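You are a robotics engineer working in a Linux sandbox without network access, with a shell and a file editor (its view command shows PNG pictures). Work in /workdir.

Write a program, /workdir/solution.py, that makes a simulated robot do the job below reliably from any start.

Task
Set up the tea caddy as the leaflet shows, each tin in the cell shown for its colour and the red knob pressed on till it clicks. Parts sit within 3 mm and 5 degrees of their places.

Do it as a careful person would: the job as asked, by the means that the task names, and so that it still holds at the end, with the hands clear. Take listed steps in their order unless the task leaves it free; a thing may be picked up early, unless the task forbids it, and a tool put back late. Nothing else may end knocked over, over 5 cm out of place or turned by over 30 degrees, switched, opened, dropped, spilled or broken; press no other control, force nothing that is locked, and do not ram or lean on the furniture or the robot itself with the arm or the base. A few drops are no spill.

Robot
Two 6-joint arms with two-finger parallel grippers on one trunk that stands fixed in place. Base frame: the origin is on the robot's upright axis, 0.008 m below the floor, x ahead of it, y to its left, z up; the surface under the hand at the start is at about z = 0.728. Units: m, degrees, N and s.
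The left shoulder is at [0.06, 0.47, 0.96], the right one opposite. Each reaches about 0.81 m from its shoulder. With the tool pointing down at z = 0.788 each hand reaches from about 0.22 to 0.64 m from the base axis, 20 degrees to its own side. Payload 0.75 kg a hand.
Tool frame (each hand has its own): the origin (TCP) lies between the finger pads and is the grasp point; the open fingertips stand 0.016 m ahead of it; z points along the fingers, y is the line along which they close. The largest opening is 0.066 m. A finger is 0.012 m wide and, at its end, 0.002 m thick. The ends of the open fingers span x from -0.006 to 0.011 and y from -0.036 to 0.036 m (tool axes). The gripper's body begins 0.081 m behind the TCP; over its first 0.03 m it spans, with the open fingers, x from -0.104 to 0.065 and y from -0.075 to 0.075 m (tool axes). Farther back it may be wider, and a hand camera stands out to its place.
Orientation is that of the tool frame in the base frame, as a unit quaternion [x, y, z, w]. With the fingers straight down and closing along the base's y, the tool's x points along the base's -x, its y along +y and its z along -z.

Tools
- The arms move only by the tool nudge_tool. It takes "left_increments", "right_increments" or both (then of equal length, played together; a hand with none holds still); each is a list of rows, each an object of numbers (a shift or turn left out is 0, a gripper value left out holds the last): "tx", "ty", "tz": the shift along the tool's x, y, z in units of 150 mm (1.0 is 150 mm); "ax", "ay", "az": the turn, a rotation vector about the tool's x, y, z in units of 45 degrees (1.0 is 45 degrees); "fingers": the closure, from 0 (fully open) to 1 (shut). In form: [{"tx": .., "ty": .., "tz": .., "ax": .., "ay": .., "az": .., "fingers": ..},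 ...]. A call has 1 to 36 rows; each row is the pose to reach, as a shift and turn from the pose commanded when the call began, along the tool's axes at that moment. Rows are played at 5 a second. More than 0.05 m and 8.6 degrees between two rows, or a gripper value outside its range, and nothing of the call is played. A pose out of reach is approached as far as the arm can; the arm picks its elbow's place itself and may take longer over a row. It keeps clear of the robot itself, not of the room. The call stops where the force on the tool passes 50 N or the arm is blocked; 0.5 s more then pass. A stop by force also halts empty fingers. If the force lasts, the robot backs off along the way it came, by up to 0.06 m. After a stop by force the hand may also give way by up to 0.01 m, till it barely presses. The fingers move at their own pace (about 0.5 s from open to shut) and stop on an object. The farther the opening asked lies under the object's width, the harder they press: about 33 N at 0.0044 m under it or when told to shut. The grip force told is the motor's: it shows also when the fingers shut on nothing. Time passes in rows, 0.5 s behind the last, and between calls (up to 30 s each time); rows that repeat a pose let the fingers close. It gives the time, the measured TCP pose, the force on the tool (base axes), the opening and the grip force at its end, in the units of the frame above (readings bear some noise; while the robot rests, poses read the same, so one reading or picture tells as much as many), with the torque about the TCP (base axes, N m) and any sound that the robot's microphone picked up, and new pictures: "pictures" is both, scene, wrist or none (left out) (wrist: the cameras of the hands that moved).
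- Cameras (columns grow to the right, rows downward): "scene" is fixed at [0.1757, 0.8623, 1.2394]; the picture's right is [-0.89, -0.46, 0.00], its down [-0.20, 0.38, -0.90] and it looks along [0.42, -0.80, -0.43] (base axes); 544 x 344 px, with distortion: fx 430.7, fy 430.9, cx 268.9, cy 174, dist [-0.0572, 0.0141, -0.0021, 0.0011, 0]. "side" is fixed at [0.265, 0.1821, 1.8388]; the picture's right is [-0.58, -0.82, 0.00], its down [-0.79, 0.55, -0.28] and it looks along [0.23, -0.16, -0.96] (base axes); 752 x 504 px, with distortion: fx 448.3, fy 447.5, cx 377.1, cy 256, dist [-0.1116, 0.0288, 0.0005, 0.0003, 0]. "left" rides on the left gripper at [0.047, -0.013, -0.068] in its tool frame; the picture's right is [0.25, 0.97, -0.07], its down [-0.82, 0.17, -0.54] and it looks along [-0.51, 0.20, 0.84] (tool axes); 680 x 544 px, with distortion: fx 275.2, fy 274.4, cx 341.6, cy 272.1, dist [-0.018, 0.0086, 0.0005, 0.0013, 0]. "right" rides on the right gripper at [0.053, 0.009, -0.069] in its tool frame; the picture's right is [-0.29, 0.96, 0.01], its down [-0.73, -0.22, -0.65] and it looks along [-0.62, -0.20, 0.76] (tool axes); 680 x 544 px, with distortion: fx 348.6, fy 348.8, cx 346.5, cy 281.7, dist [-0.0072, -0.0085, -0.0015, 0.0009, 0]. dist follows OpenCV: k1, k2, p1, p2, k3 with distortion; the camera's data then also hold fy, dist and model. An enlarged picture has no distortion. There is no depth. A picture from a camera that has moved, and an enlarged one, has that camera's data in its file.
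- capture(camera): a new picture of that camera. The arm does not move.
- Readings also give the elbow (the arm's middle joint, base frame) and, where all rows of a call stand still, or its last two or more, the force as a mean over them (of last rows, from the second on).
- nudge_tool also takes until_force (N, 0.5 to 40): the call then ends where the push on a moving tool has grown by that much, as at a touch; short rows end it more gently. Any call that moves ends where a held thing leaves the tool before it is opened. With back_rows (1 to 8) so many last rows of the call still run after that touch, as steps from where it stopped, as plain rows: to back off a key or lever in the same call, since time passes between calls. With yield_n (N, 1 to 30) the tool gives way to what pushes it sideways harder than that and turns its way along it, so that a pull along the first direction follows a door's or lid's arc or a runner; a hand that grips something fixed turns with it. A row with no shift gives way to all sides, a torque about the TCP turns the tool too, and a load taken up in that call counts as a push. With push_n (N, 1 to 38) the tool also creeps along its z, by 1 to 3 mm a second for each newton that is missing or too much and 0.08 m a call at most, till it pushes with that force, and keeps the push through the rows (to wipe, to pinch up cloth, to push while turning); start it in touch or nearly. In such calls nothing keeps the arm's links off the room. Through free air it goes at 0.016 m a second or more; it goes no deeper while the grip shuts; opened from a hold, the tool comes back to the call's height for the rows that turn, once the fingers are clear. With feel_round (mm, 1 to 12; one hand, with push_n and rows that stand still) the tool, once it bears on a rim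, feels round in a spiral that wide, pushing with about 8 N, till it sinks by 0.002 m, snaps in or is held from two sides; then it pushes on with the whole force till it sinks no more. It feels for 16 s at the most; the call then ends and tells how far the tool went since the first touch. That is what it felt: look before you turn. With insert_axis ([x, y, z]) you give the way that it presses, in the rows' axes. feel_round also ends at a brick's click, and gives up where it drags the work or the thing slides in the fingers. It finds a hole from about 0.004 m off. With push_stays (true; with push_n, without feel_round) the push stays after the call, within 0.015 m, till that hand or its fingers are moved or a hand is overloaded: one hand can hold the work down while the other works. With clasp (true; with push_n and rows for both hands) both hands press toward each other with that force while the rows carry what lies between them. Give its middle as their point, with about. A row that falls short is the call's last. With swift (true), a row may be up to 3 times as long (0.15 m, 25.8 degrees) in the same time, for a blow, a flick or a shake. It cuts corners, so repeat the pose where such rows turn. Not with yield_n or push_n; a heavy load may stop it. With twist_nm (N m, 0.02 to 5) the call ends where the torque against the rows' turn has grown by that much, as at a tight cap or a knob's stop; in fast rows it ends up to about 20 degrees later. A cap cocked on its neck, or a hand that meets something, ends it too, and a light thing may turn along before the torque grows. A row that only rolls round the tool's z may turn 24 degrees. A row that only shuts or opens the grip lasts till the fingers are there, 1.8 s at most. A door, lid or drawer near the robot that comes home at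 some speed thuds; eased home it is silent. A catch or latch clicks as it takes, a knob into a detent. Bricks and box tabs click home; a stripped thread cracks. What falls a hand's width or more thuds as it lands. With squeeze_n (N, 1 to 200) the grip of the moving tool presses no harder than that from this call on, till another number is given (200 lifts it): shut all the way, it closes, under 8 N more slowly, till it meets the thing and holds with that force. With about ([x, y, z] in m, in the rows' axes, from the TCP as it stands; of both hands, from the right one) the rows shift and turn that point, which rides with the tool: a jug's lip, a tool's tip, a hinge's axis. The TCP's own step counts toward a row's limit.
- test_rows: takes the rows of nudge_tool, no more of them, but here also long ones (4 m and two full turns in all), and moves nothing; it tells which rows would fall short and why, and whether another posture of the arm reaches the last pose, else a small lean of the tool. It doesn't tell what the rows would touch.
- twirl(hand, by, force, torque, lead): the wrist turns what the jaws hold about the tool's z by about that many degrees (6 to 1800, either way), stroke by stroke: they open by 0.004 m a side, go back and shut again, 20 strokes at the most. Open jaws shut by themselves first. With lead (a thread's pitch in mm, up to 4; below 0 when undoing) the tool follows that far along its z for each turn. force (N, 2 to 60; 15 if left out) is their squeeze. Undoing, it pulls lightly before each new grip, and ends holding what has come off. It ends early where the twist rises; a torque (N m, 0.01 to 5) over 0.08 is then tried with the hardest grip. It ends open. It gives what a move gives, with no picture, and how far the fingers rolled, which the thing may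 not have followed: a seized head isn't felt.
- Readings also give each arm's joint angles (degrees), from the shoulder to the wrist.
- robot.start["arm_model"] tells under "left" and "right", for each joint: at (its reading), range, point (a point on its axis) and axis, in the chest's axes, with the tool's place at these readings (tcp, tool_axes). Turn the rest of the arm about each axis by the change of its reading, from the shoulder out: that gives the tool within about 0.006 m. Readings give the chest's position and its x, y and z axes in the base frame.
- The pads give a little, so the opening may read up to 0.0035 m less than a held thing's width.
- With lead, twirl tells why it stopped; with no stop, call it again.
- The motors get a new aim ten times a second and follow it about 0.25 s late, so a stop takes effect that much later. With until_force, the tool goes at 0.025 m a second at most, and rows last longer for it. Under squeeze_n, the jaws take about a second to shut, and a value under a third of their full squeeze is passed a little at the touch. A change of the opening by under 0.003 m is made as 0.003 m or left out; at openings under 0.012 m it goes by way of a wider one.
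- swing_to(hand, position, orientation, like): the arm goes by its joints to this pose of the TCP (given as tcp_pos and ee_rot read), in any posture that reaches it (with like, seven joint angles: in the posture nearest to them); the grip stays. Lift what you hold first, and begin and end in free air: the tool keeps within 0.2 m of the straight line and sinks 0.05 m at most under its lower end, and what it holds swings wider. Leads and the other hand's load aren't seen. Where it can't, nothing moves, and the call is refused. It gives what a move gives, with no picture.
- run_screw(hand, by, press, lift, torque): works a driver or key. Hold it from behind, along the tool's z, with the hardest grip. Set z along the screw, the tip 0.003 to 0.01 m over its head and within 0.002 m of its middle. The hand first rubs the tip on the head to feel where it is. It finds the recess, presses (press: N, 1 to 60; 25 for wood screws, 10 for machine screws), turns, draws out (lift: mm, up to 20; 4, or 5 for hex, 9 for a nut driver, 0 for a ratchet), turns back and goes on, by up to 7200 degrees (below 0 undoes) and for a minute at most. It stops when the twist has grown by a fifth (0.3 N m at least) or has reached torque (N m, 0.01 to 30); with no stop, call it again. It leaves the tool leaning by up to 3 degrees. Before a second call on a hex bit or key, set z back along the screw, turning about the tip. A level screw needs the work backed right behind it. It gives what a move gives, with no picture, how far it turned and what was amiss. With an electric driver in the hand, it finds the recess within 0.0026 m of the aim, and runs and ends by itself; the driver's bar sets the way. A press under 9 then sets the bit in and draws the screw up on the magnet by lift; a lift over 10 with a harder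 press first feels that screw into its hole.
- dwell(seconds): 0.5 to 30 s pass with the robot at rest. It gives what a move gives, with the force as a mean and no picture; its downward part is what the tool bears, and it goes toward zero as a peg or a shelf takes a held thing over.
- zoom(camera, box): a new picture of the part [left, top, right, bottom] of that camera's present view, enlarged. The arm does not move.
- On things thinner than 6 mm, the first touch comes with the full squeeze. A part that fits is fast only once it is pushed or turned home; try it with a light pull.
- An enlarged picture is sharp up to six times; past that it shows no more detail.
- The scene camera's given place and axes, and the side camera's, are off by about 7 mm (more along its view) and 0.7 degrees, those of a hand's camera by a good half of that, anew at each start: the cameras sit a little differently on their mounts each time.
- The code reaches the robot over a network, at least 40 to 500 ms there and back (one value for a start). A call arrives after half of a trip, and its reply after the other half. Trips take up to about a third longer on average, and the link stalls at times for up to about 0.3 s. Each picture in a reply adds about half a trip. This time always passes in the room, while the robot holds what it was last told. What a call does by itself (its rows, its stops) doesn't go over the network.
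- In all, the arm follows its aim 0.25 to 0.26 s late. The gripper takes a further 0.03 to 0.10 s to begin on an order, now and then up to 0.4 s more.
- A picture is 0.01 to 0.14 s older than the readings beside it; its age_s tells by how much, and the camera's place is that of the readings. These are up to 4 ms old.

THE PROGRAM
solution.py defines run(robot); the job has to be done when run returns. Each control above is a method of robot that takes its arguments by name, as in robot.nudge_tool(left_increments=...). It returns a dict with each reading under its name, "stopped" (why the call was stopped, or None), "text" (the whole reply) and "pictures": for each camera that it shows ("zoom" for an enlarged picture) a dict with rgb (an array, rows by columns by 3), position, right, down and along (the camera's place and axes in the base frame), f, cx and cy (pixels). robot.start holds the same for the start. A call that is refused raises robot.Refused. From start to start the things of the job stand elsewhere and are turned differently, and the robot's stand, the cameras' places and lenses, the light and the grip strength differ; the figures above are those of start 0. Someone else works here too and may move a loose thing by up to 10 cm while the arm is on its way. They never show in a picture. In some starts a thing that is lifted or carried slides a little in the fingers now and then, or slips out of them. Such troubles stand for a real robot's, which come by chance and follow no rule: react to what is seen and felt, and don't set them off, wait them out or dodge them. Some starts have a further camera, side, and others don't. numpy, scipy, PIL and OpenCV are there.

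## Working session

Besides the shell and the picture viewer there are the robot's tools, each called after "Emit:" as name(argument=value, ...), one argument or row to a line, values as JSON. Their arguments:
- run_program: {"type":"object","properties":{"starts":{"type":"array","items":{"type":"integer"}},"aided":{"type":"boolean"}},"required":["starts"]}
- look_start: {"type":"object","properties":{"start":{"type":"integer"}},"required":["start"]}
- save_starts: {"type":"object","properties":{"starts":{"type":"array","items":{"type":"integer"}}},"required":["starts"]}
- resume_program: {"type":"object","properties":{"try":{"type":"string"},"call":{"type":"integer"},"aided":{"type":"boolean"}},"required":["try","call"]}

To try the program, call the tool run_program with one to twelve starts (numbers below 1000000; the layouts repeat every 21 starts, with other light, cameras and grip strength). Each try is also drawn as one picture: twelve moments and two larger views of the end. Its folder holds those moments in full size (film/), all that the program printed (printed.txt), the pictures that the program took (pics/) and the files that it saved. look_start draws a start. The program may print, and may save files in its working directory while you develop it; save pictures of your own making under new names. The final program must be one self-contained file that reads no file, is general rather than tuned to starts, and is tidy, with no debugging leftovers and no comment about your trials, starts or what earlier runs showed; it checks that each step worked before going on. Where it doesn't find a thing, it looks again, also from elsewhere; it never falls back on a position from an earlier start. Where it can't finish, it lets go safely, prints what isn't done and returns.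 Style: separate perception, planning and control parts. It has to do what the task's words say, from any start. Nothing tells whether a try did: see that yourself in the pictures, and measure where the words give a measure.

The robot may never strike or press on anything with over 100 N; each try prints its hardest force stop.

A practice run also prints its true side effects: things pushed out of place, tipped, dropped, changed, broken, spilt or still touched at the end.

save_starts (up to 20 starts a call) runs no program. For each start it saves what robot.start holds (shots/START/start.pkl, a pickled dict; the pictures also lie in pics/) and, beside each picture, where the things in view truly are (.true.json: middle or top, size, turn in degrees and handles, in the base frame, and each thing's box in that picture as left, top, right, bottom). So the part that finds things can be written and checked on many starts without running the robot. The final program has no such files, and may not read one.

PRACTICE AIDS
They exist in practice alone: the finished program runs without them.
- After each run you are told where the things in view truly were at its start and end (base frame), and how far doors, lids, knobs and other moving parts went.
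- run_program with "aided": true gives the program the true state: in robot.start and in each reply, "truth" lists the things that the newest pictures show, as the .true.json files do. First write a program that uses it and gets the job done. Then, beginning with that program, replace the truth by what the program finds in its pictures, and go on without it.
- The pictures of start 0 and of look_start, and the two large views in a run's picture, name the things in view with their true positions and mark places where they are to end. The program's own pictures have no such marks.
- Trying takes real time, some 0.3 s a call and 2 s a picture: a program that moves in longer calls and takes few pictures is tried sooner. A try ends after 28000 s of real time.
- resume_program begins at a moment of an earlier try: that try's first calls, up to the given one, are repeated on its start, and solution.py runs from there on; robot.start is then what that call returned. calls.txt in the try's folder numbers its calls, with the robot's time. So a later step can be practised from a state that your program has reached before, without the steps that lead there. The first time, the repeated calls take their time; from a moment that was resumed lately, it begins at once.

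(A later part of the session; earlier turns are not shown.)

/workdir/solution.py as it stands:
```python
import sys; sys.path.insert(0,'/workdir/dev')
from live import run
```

View /workdir/v/a.jpg

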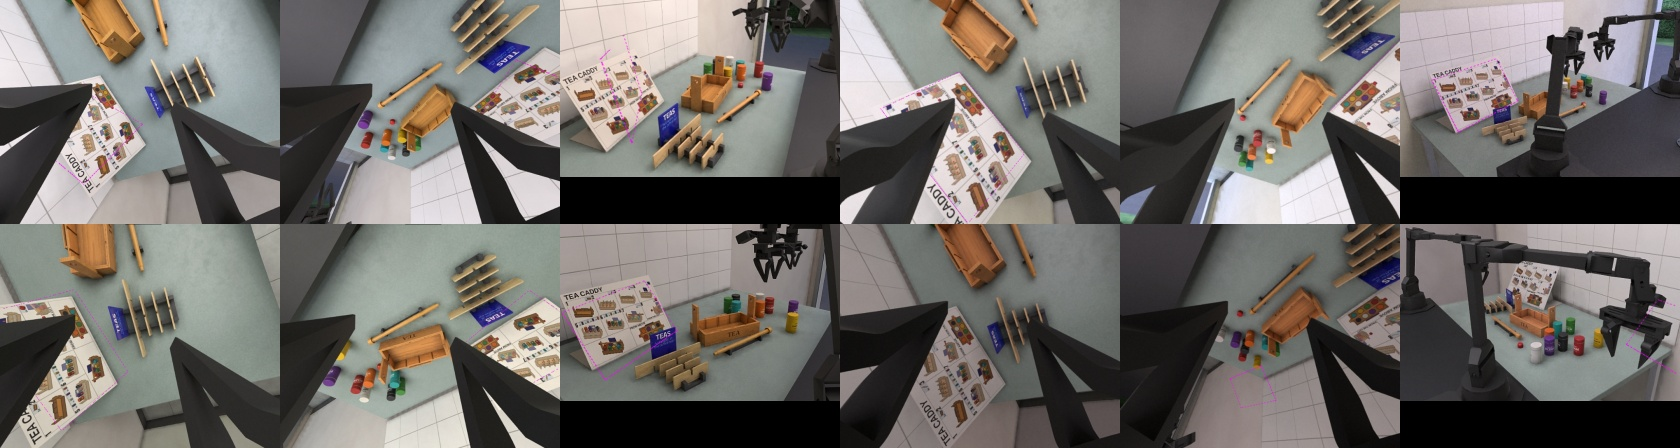

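```bash
cd /workdir && wc -l src/*.py dev/*.py && cat build.py
```

```text
   104 src/a_geometry.py
   159 src/b_shapes.py
    70 src/c_parts.py
   104 src/d_kinematics.py
   211 src/e_vision.py
    80 src/f_calibration.py
   210 src/f_finding.py
    52 src/g_tracking.py
   194 src/h_planning.py
    49 src/h_planning2.py
   151 src/h_planning3.py
   172 src/i_control.py
   346 src/j_job.py
    24 dev/cal1.py
    47 dev/cal2.py
    25 dev/cal3.py
     8 dev/cam0.py
     5 dev/ed.py
    27 dev/fing1.py
    60 dev/fing2.py
    62 dev/hooks.py
    24 dev/hull.py
    45 dev/kin0.py
    24 dev/lib.py
    41 dev/live.py
    21 dev/live_a.py
    31 dev/mock.py
     9 dev/plot.py
  1902 dev/sol.py
    15 dev/stiff.py
    14 dev/t1.py
    13 dev/t10.py
    18 dev/t11.py
     5 dev/t12.py
    12 dev/t13.py
    23 dev/t14.py
    33 dev/t15.py
    16 dev/t16.py
    18 dev/t2.py
    16 dev/t3.py
    31 dev/t4.py
    36 dev/t5.py
    12 dev/t6.py
    24 dev/t7.py
    12 dev/t8.py
    21 dev/t9.py
    28 dev/truthy.py
  4604 total
import glob,sys
s=''.join(open(f).read() for f in sorted(glob.glob('/workdir/src/*.py')))
open('/workdir/dev/sol.py','w').write(s); compile(s,'sol','exec')
if sys.argv[1:]==['final']: open('/workdir/solution.py','w').write(s)
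else: open('/workdir/solution.py','w').write("import sys; sys.path.insert(0,'/workdir/dev')\nfrom live import run\n")
print(len(s.splitlines()),'lines')
```

```bash
cd /workdir && cat src/a_geometry.py src/b_shapes.py src/c_parts.py src/d_kinematics.py
```

```text
import itertools
import os

os.environ.setdefault("OPENBLAS_NUM_THREADS", "1")

import cv2
import numpy as np
from scipy.optimize import least_squares, linear_sum_assignment
from scipy.spatial import ConvexHull
from scipy.spatial.transform import Rotation

cv2.setNumThreads(1)

MM = 0.001
DEG = np.pi / 180
TABLE_GUESS = 0.725   # only where the search begins; the height is measured
X, Y, Z = np.eye(3)


class Trouble(Exception):
    """A step could not be done or could not be confirmed."""


# =============================================================================
# Geometry
# =============================================================================

def norm(v):
    return float(np.linalg.norm(v))


def unit(v):
    return v / (np.linalg.norm(v, axis=-1, keepdims=True) + 1e-12)


def turn(rotvec):
    return cv2.Rodrigues(np.asarray(rotvec, float))[0]


def rotvec(R):
    return Rotation.from_matrix(R).as_rotvec()


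def pose(R=np.eye(3), p=(0, 0, 0)):
    T = np.eye(4)
    T[:3, :3], T[:3, 3] = R, p
    return T


def shift(p):
    return pose(p=p)


def inverse(T):
    return pose(T[:3, :3].T, -T[:3, :3].T @ T[:3, 3])


def apply(T, points):
    return np.asarray(points) @ T[:3, :3].T + T[:3, 3]


def twist(xi):
    """The pose for a shift xi[:3] and a turn xi[3:]."""
    return pose(turn(xi[3:]), xi[:3])


def difference(A, B):
    """Shift and turn that lead from A to B, in A's axes."""
    D = inverse(A) @ B
    return np.r_[D[:3, 3], rotvec(D[:3, :3])]


def between(A, B, share):
    return A @ twist(share * difference(A, B))


def yaw_of(T):
    return float(np.arctan2(T[1, 0], T[0, 0]))


def wrap(angle):
    return (angle + np.pi) % (2 * np.pi) - np.pi


class Frame:
    """A pose that rides on a parent frame, or stands in the base frame."""

    def __init__(self, local, parent=None):
        self.local, self.parent = local, parent

    @property
    def T(self):
        return self.local if self.parent is None else self.parent.T @ self.local

    @property
    def p(self):
        return self.T[:3, 3]

    def put(self, T, parent=None):
        self.parent = parent
        self.local = T if parent is None else inverse(parent.T) @ T

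    def rides_on(self, other):
        return self is other or (self.parent is not None and self.parent.rides_on(other))


# =============================================================================
# Shapes of the parts (mm, at nominal size; the common scale is measured)
# =============================================================================

# Colours as log(R/G), log(G/B).
CHROMA = {
    "table": (-0.10, 0.02), "grey": (0.0, 0.0), "oak": (0.40, 0.62), "birch": (0.16, 0.32), "blue": (0.0, -1.30),
    "red": (1.30, 0.0), "orange": (0.72, 0.95), "yellow": (0.17, 1.45), "green": (-0.75, 0.80),
    "teal": (-1.05, -0.05), "purple": (0.62, -1.0), "white": (0.02, 0.03), "black": (0.0, -0.05),
}
DARK_COLOURS = ("grey", "black")
TIN_COLOURS = ("red", "orange", "yellow", "green", "teal", "purple", "white", "black")


def hull_planes(points):
    return np.unique(np.round(ConvexHull(points).equations, 7), axis=0)


def corners(lo, hi):
    return np.array(list(itertools.product(*zip(lo, hi))), float)


def skin_points(vertices, spacing=12 * MM):
    """Points along the edges and face diagonals of a convex solid, with its corners."""
    pairs = {tuple(sorted(pair)) for face in ConvexHull(vertices).simplices for pair in itertools.combinations(face, 2)}
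    points = np.vstack([np.linspace(vertices[a], vertices[b], int(2 * norm(vertices[a] - vertices[b]) / spacing) + 2)
                        for a, b in pairs])
    points = points[np.argsort(-np.linalg.norm((points - vertices.mean(0)) / np.ptp(vertices, axis=0), axis=1))]
    return np.vstack([vertices, points[np.unique(points // spacing, axis=0, return_index=True)[1]]])


class Shape:
    """Convex solids for occlusion and clearance, and edge samples for fitting.

    An edge sample is a point, the edge's direction there and a direction out of the material.
    """

    def __init__(self, solids, lines=()):
        self.solids = [np.asarray(s, float) * MM for s in solids]
        planes = [hull_planes(s) for s in self.solids]
        most = max(map(len, planes))
        self.planes = np.array([np.resize(p, (most, 4)) for p in planes], np.float32).transpose(1, 0, 2)
        self.vertices = np.vstack(self.solids)
        self.centre = (self.vertices.min(0) + self.vertices.max(0)) / 2
        self.radius = np.linalg.norm(self.vertices - self.centre, axis=1).max()
        self.skin = np.vstack([skin_points(s) for s in self.solids])
        first, samples = self.solids[0], []
        for a, b in lines:
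            faces = planes[0][np.abs(planes[0] @ np.r_[(first[a] + first[b]) / 2, 1]) < 1e-6]
            samples += [(p, unit(first[b] - first[a]), unit(faces[:, :3].sum(0)))
                        for p in np.linspace(first[a], first[b], int(norm(first[b] - first[a]) / MM) + 2)[1:-1]]
        self.edges, self.paint = np.reshape(samples, (-1, 3, 3)), np.zeros((0, 3, 3))

    def edge_samples(self, eye):
        return self.edges

    def probes(self, count=48):
        """Points inside the shape, and points just outside it."""
        box = self.vertices.min(0) - 16 * MM, self.vertices.max(0) + 16 * MM
        points = np.random.default_rng(0).uniform(*box, (4000, 3))
        beyond = (hull_planes(self.vertices) @ np.c_[points, np.ones(len(points))].T).max(0)
        return points[self.distance(points) < 0][:count], points[np.abs(beyond - 12 * MM) < 4 * MM][:count]

    def distance(self, points):
        """A lower bound of each point's distance from the shape; below 0 inside."""
        return (self.planes[..., :3] @ points.T.astype(np.float32) + self.planes[..., 3:]).max(0).min(0)

    def hit(self, eye, rays):
        """How far along each ray the shape is first met (inf if never)."""
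        slope = self.planes[..., :3] @ rays.T.astype(np.float32)
        slope[slope == 0] = 1e-12
        t = -(self.planes[..., :3] @ eye.astype(np.float32) + self.planes[..., 3])[..., None] / slope
        enter = np.where(slope < 0, t, 0).max(0)
        leave = np.where(slope > 0, t, np.inf).min(0)
        return np.where(enter < leave, enter, np.inf).min(0)


class Blocks(Shape):
    """A union of boxes, each given as (x0, x1, y0, y1, z0, z1)."""

    def __init__(self, boxes, spacing=3.0):
        boxes = [(np.minimum(b[0::2], b[1::2]), np.maximum(b[0::2], b[1::2])) for b in boxes]
        super().__init__([corners(lo, hi) for lo, hi in boxes])
        samples = []
        for (lo, hi), a, su, sv in itertools.product(boxes, range(3), (-1, 1), (-1, 1)):
            along, u, v = np.eye(3)[a], su * np.eye(3)[a - 1], sv * np.eye(3)[a - 2]
            half = (hi - lo) / 2
            count = max(1, int((2 * half[a] - 3) / spacing))
            steps = (np.arange(count) - (count - 1) / 2) * spacing
            points = ((lo + hi) / 2 + half * (u + v) + np.outer(steps, along)) * MM
            free = np.all([self.distance(points + 0.1 * MM * d) > 0 for d in (u + v, u - v, v - u)], axis=0)
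            samples += [(p, along, unit(u + v)) for p in points[free]]
        self.edges = np.array(samples)

    def add_hole(self, centre, radius):
        """Add the rim of a hole that runs along x."""
        angle = np.linspace(0, 2 * np.pi, 24, endpoint=False)[:, None]
        radial = np.cos(angle) * Y + np.sin(angle) * Z
        rim = (np.asarray(centre) + radius * radial) * MM
        face = X if self.distance(rim[:1] + 0.1 * MM * X)[0] > 0 else -X
        self.edges = np.vstack([self.edges, np.stack([rim, np.cross(X, radial), unit(face - radial)], 1)])


class Turned(Shape):
    """A body of revolution about z; each section is a convex profile of (radius, z) points."""

    def __init__(self, sections, spacing=3.0):
        angle = np.linspace(0, 2 * np.pi, 16, endpoint=False)
        super().__init__([[(r * np.cos(a), r * np.sin(a), z) for r, z in s for a in angle] for s in sections])
        self.sections, self.spacing = [np.array(s) * MM for s in sections], spacing * MM

    def add_band(self, radius, low, high):
        """Add the two borders of a bright band."""
        angle = np.linspace(0, 2 * np.pi, 48, endpoint=False)[:, None]
        radial = np.cos(angle) * X + np.sin(angle) * Y
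        self.paint = np.vstack([np.stack([(radius * radial + z * Z) * MM, np.cross(Z, radial), 0 * radial + toward], 1)
                                for z, toward in ((low, Z), (high, -Z))])

    def edge_samples(self, eye):
        samples = []
        for profile in self.sections:
            steps = np.diff(np.vstack([(0, profile[0, 1]), profile, (0, profile[-1, 1])]), axis=0)
            normals = unit(np.c_[steps[:, 1], -steps[:, 0]])
            for k, (r, z) in enumerate(profile):
                angle = np.linspace(0, 2 * np.pi, int(2 * np.pi * r / self.spacing) + 6, endpoint=False)[:, None]
                radial = np.cos(angle) * X + np.sin(angle) * Y
                points = r * radial + z * Z
                below, above = (n[0] * radial + n[1] * Z for n in normals[k:k + 2])
                seen = (((eye - points) * below).sum(1) > 0) | (((eye - points) * above).sum(1) > 0)
                samples.append(np.stack([points, np.cross(Z, radial), unit(below + above)], 1)[seen])
            for (r, z0), (r1, z1) in zip(profile, profile[1:]):
                if r == r1 and norm(eye[:2]) > 1.02 * r:
                    for side in (-1, 1):
                        out = turn(Z * (np.arctan2(eye[1], eye[0]) + side * np.arccos(r / norm(eye[:2])))) @ X
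                        heights = np.arange(z0 + self.spacing / 2, z1, self.spacing)
                        samples.append(np.reshape([(r * out + z * Z, Z, out) for z in heights], (-1, 3, 3)))
        return np.vstack(samples)


class Body(Frame):
    def __init__(self, name, shape, colour, local, scale=1.0, parent=None):
        super().__init__(local, parent)
        self.name, self.shape, self.colour, self.scale = name, shape, colour, scale
        self.lost = False

    def at(self, x, y, z):
        """The point with these nominal coordinates (mm), in the base frame."""
        return apply(self.T, np.array([x, y, z]) * MM * self.scale)

    def outside(self, points):
        return apply(self.T, np.asarray(points) * self.scale)

    def inside(self, points):
        return apply(inverse(self.T), points) / self.scale

    def distance(self, points):
        return self.shape.distance(self.inside(points)) * self.scale


# The caddy's x runs to the robot's right and its y to the back. Plates stand on their x axis.
LENGTH, WIDTH, RIM, FLOOR, POST, POST_TOP, HOLE = 137.9, 72.8, 55.0, 7.8, 10.0, 156.8, 135.1
PITCH, POCKET, POCKET_FLOOR = 65.0, 76.0, 30.0
PLATE, DIVIDER_HEIGHT, CARD_HEIGHT, SLOT_PITCH, SLOT_FLOOR = 5.0, 44.0, 115.0, 40.0, 8.0
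TIN_RADIUS, TIN_HEIGHT = 23.8, 85.0
ROD_LENGTH, ROD_RADIUS, ROD_HEAD, ROD_STUB, ROD_AXIS = 329.0, 8.0, 20.0, 12.0, 25.0
KNOB_RADIUS, KNOB_HEIGHT = 14.0, 21.8


def caddy_shape(wall=5.9, liner=10.2, groove=3.25):
    boxes = [(-LENGTH, LENGTH, -WIDTH, WIDTH, 0, FLOOR), (-58, 58, 79.2, 84.7, POCKET_FLOOR, RIM),
             (-58, 58, WIDTH, 84.7, POCKET_FLOOR - 5, POCKET_FLOOR)]
    ribs = [-LENGTH + wall - groove, -PITCH, 0, PITCH, LENGTH - wall + groove]
    for s in (-1, 1):
        boxes += [(-LENGTH, LENGTH, s * (WIDTH - wall), s * WIDTH, FLOOR, RIM),
                  (s * (LENGTH - wall), s * LENGTH, wall - WIDTH, WIDTH - wall, FLOOR, RIM),
                  (s * LENGTH, s * (LENGTH + POST), -21.9, 21.9, 0, POST_TOP),
                  (s * 51, s * 58, WIDTH, 79.2, POCKET_FLOOR, RIM)]
        boxes += [(a + groove, b - groove, s * (WIDTH - liner), s * (WIDTH - wall), FLOOR, RIM)
                  for a, b in zip(ribs, ribs[1:])]
        boxes += [(s * (LENGTH - liner), s * (LENGTH - wall), t * groove, t * (WIDTH - liner), FLOOR, RIM)
                  for t in (-1, 1)]
    shape = Blocks(boxes)
    for x in (-LENGTH - POST, -LENGTH, LENGTH, LENGTH + POST):
        shape.add_hole((x, 0, HOLE), 8.6)
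    return shape


def plate_shape(length, height, notches=(), notch_z=(0, 0)):
    t, ends = PLATE / 2, [-length / 2 - 3, *notches, length / 2 + 3]
    whole = (notch_z[1], height) if notch_z[0] == 0 else (0, notch_z[0])
    teeth = [(a + 3, b - 3, -t, t, *notch_z) for a, b in zip(ends, ends[1:]) if notches]
    return Blocks([(-length / 2, length / 2, -t, t, *whole)] + teeth)


CADDY = caddy_shape()
SHORT = plate_shape(131.5, DIVIDER_HEIGHT, [0], (22, DIVIDER_HEIGHT))
LONG = plate_shape(261.5, DIVIDER_HEIGHT, [-PITCH, 0, PITCH], (0, 22))
CARD = plate_shape(100, CARD_HEIGHT)
RACK = Blocks([(s * 29, s * 41, max(y + 3, -99), min(y + 37, 99), SLOT_FLOOR, 28) for s in (-1, 1) for y in range(-120, 81, 40)]
              + [(s * 29, s * 41, -99, 99, 0, SLOT_FLOOR) for s in (-1, 1)]
              + [(-29, 29, s * 87, s * 99, 0, SLOT_FLOOR) for s in (-1, 1)])
REST = Blocks([(s * 85, s * 97, -18, 18, 0, 16) for s in (-1, 1)] + [(-85, 85, -6, 6, 0, 5)]
              + [(s * 85, s * 97, t * 9, t * 18, 16, 24) for s in (-1, 1) for t in (-1, 1)])
TIN = Turned([[(TIN_RADIUS, 2.5), (TIN_RADIUS, TIN_HEIGHT - 1.5), (TIN_RADIUS - 1.5, TIN_HEIGHT)]])
TIN.add_band(TIN_RADIUS + 0.2, 65.7, 67.5)
ROD = Turned([[(10, 0), (14, 4), (14, ROD_HEAD)],
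              [(ROD_RADIUS, ROD_HEAD), (ROD_RADIUS, ROD_LENGTH - ROD_STUB - 3), (6, ROD_LENGTH - ROD_STUB)],
              [(5.5, ROD_LENGTH - ROD_STUB), (5.5, ROD_LENGTH - 1.5), (4.2, ROD_LENGTH)]])
KNOB = Turned([[(KNOB_RADIUS, 0), (KNOB_RADIUS, KNOB_HEIGHT - 4), (10, KNOB_HEIGHT)]], spacing=2.0)

# The gripper in tool axes; a finger's y counts outward from its pad.
PINCH = np.array([3.3, 0, 14]) * MM
FINGER_END = np.array([(-1.8, 0.2, 16.2), (8.4, 0.2, 16.2), (8.4, 1.9, 16.2), (-1.8, 1.9, 16.2),
                       (-14, 3.3, -24), (20.7, 3.3, -24), (17, 18.4, -24), (-10.4, 18.4, -24)])
FINGER_ROOT = np.array([(-22, 5, -44), (27, 5, -44), (24, 26, -44), (-18, 26, -44),
                        (-20, 5, -75), (25, 5, -75), (23, 26, -75), (-16, 26, -75)])
FINGERS = [Shape([FINGER_END * (1, s, 1), np.vstack([FINGER_END[4:], FINGER_ROOT]) * (1, s, 1)],
                 lines=[(0, 1), (1, 2), (2, 3), (3, 0), (0, 4), (1, 5), (2, 6), (3, 7)]) for s in (-1, 1)]
LINKS = [Blocks([(-32, 32, -45, 45, 0, 330)], 50), Blocks([(-25, 25, -45, 45, 0, 315)], 50)]
OPENING = 66 * MM
TRUNK = Blocks([(-100, 175, -600, 600, 700, 845)] + [(-40, 150, s * 380, s * 560, 835, 1000) for s in (-1, 1)], 500)


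def palm_shape(lens):
    x, y, z = lens / MM
    return Blocks([(-24, 30, -75, 75, -99, -75), (-28, 28, -30, 30, -215, -99), (-108, -28, -23, 23, -140, -98),
                   (30, x + 20, y - 15, y + 15, z - 22, z + 6)], 500)


# =============================================================================
# The arms as the program knows them
# =============================================================================

UPPER_ARM, FOREARM, HAND, CRANK = 0.30585, 0.3, 0.1997, 0.196
REACH = 0.596
MOVING_JOINTS = [0, 1, 3, 4, 5, 6]


class Chain:
    """One arm's kinematics, with the errors of its readings and the mount of its camera."""

    def __init__(self, name, start):
        model = start["arm_model"][name]
        self.name, self.side = name, 1 if name == "left" else -1
        self.shoulder = np.add(start["chest position"], model["point"][1])
        self.signs = np.where([1, 0, 0, 1, 0, 1], np.sign(model["axis"][0][2]), 1)
        self.limits = np.array(model["range"])[MOVING_JOINTS] * DEG
        self.limits[4, 0] = 12 * DEG   # a straight wrist would make the forearm spin
        self.offsets, self.sag = np.zeros(6), np.zeros(6)
        self.mount = inverse(self.forward(self.read(start))) @ camera_pose(start["pictures"][name])
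        self.palm = palm_shape(self.mount[:3, 3])

    def frames(self, q):
        """The poses of upper arm, forearm and tool."""
        waist = turn(Z * q[0])
        upper = pose(waist @ turn(Y * (q[1] + CRANK)), self.shoulder)
        fore = pose(waist @ turn(Y * (q[1] + q[2])), apply(upper, Z * UPPER_ARM))
        R = fore[:3, :3] @ turn(Z * q[3]) @ turn(Y * q[4]) @ turn(Z * q[5])
        return upper, fore, pose(R, apply(fore, Z * FOREARM) + HAND * R[:, 2])

    def forward(self, q):
        return self.frames(q)[2]

    def jacobian(self, q, point=(0, 0, 0)):
        """Shift of a point of the tool, and the tool's turn, per turn of each joint."""
        upper, fore, tool = self.frames(q)
        axes = np.array([Z, upper[:3, 1], fore[:3, 1], fore[:3, 2], fore[:3, :3] @ turn(Z * q[3]) @ Y, tool[:3, 2]])
        pivots = np.array([self.shoulder] * 2 + [fore[:3, 3]] * 2 + [apply(fore, Z * FOREARM)] * 2)
        return np.vstack([np.cross(axes, apply(tool, point) - pivots).T, axes.T])

    def wrist(self, T):
        return T[:3, 3] - HAND * T[:3, 2] - self.shoulder

    def solve(self, T):
        w = self.wrist(T)
        bend = np.arccos(np.clip((w @ w - UPPER_ARM ** 2 - FOREARM ** 2) / (2 * UPPER_ARM * FOREARM), -1, 1))
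        lean = np.arctan2(norm(w[:2]), w[2]) - np.arctan2(FOREARM * np.sin(bend), UPPER_ARM + FOREARM * np.cos(bend))
        waist = np.arctan2(w[1], w[0])
        M = (turn(Z * waist) @ turn(Y * (lean + bend))).T @ T[:3, :3]
        return np.array([waist, lean - CRANK, bend + CRANK, np.arctan2(M[1, 2], M[0, 2]),
                         np.arccos(np.clip(M[2, 2], -1, 1)), np.arctan2(M[2, 1], -M[2, 0])])

    def read(self, reply):
        """The joint readings, sharpened by the finer reading of the tool's pose."""
        q = np.array(reply[self.name + "_joint angles"])[MOVING_JOINTS] * self.signs * DEG
        T = self.forward(q)
        gap = np.r_[reply[self.name + "_tcp_pos"] - T[:3, 3],
                    rotvec(Rotation.from_quat(reply[self.name + "_ee_rot"]).as_matrix() @ T[:3, :3].T)]
        J, weights = self.jacobian(q), np.repeat([200.0, 1.0], 3)
        return q + np.linalg.solve(J.T * weights @ J + np.eye(6), J.T @ (weights * gap))

    def levers(self, q):
        """The lever of the hand's weight about each joint."""
        return -self.jacobian(q, (-0.01, 0, -0.1))[2]

    def error(self, q):
        return self.offsets + self.sag * self.levers(q)

    def readings_for(self, T):
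        """The joint readings at which the tool truly stands at T."""
        q = self.solve(T)
        return q - self.error(q - self.offsets)

    def strain(self, T):
        """0 for an easy posture, 1 where the arm's range ends."""
        reach = norm(self.wrist(T))
        if reach > REACH:
            return 1 + (reach - REACH) / 0.03
        q = self.solve(T) - self.offsets
        room = np.minimum(q - self.limits[:, 0], self.limits[:, 1] - q).min()
        return max(0, 1 + (reach - REACH) / 0.03, 1 - (room - 3 * DEG) / (12 * DEG), 1 + (0.2 - reach) / 0.04)


class Limb:
    """The bodies of an arm at one moment. trim is what a picture has added to the tool's pose."""

    def __init__(self, chain, q, width):
        self.chain, self.q, self.width, self.trim = chain, q, width, pose()
        self.tool = Body("hand", chain.palm, "grey", pose())
        self.camera = Frame(chain.mount, self.tool)
        self.fingers = [Body("finger", shape, "grey", pose(), parent=self.tool) for shape in FINGERS]
        self.links = [Body("arm", shape, "grey", pose()) for shape in LINKS]
        self.bodies = [self.tool, *self.fingers, *self.links]
        self.outer = [self.tool, *self.fingers, self.links[1]]
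        self.place()

    def place(self):
        self.links[0].local, self.links[1].local, tool = self.chain.frames(self.q + self.chain.error(self.q))
        self.tool.local, self.camera.local = tool @ self.trim, self.chain.mount
        for finger, side in zip(self.fingers, (-1, 1)):
            finger.local = shift(side * self.width / 2 * Y)
```

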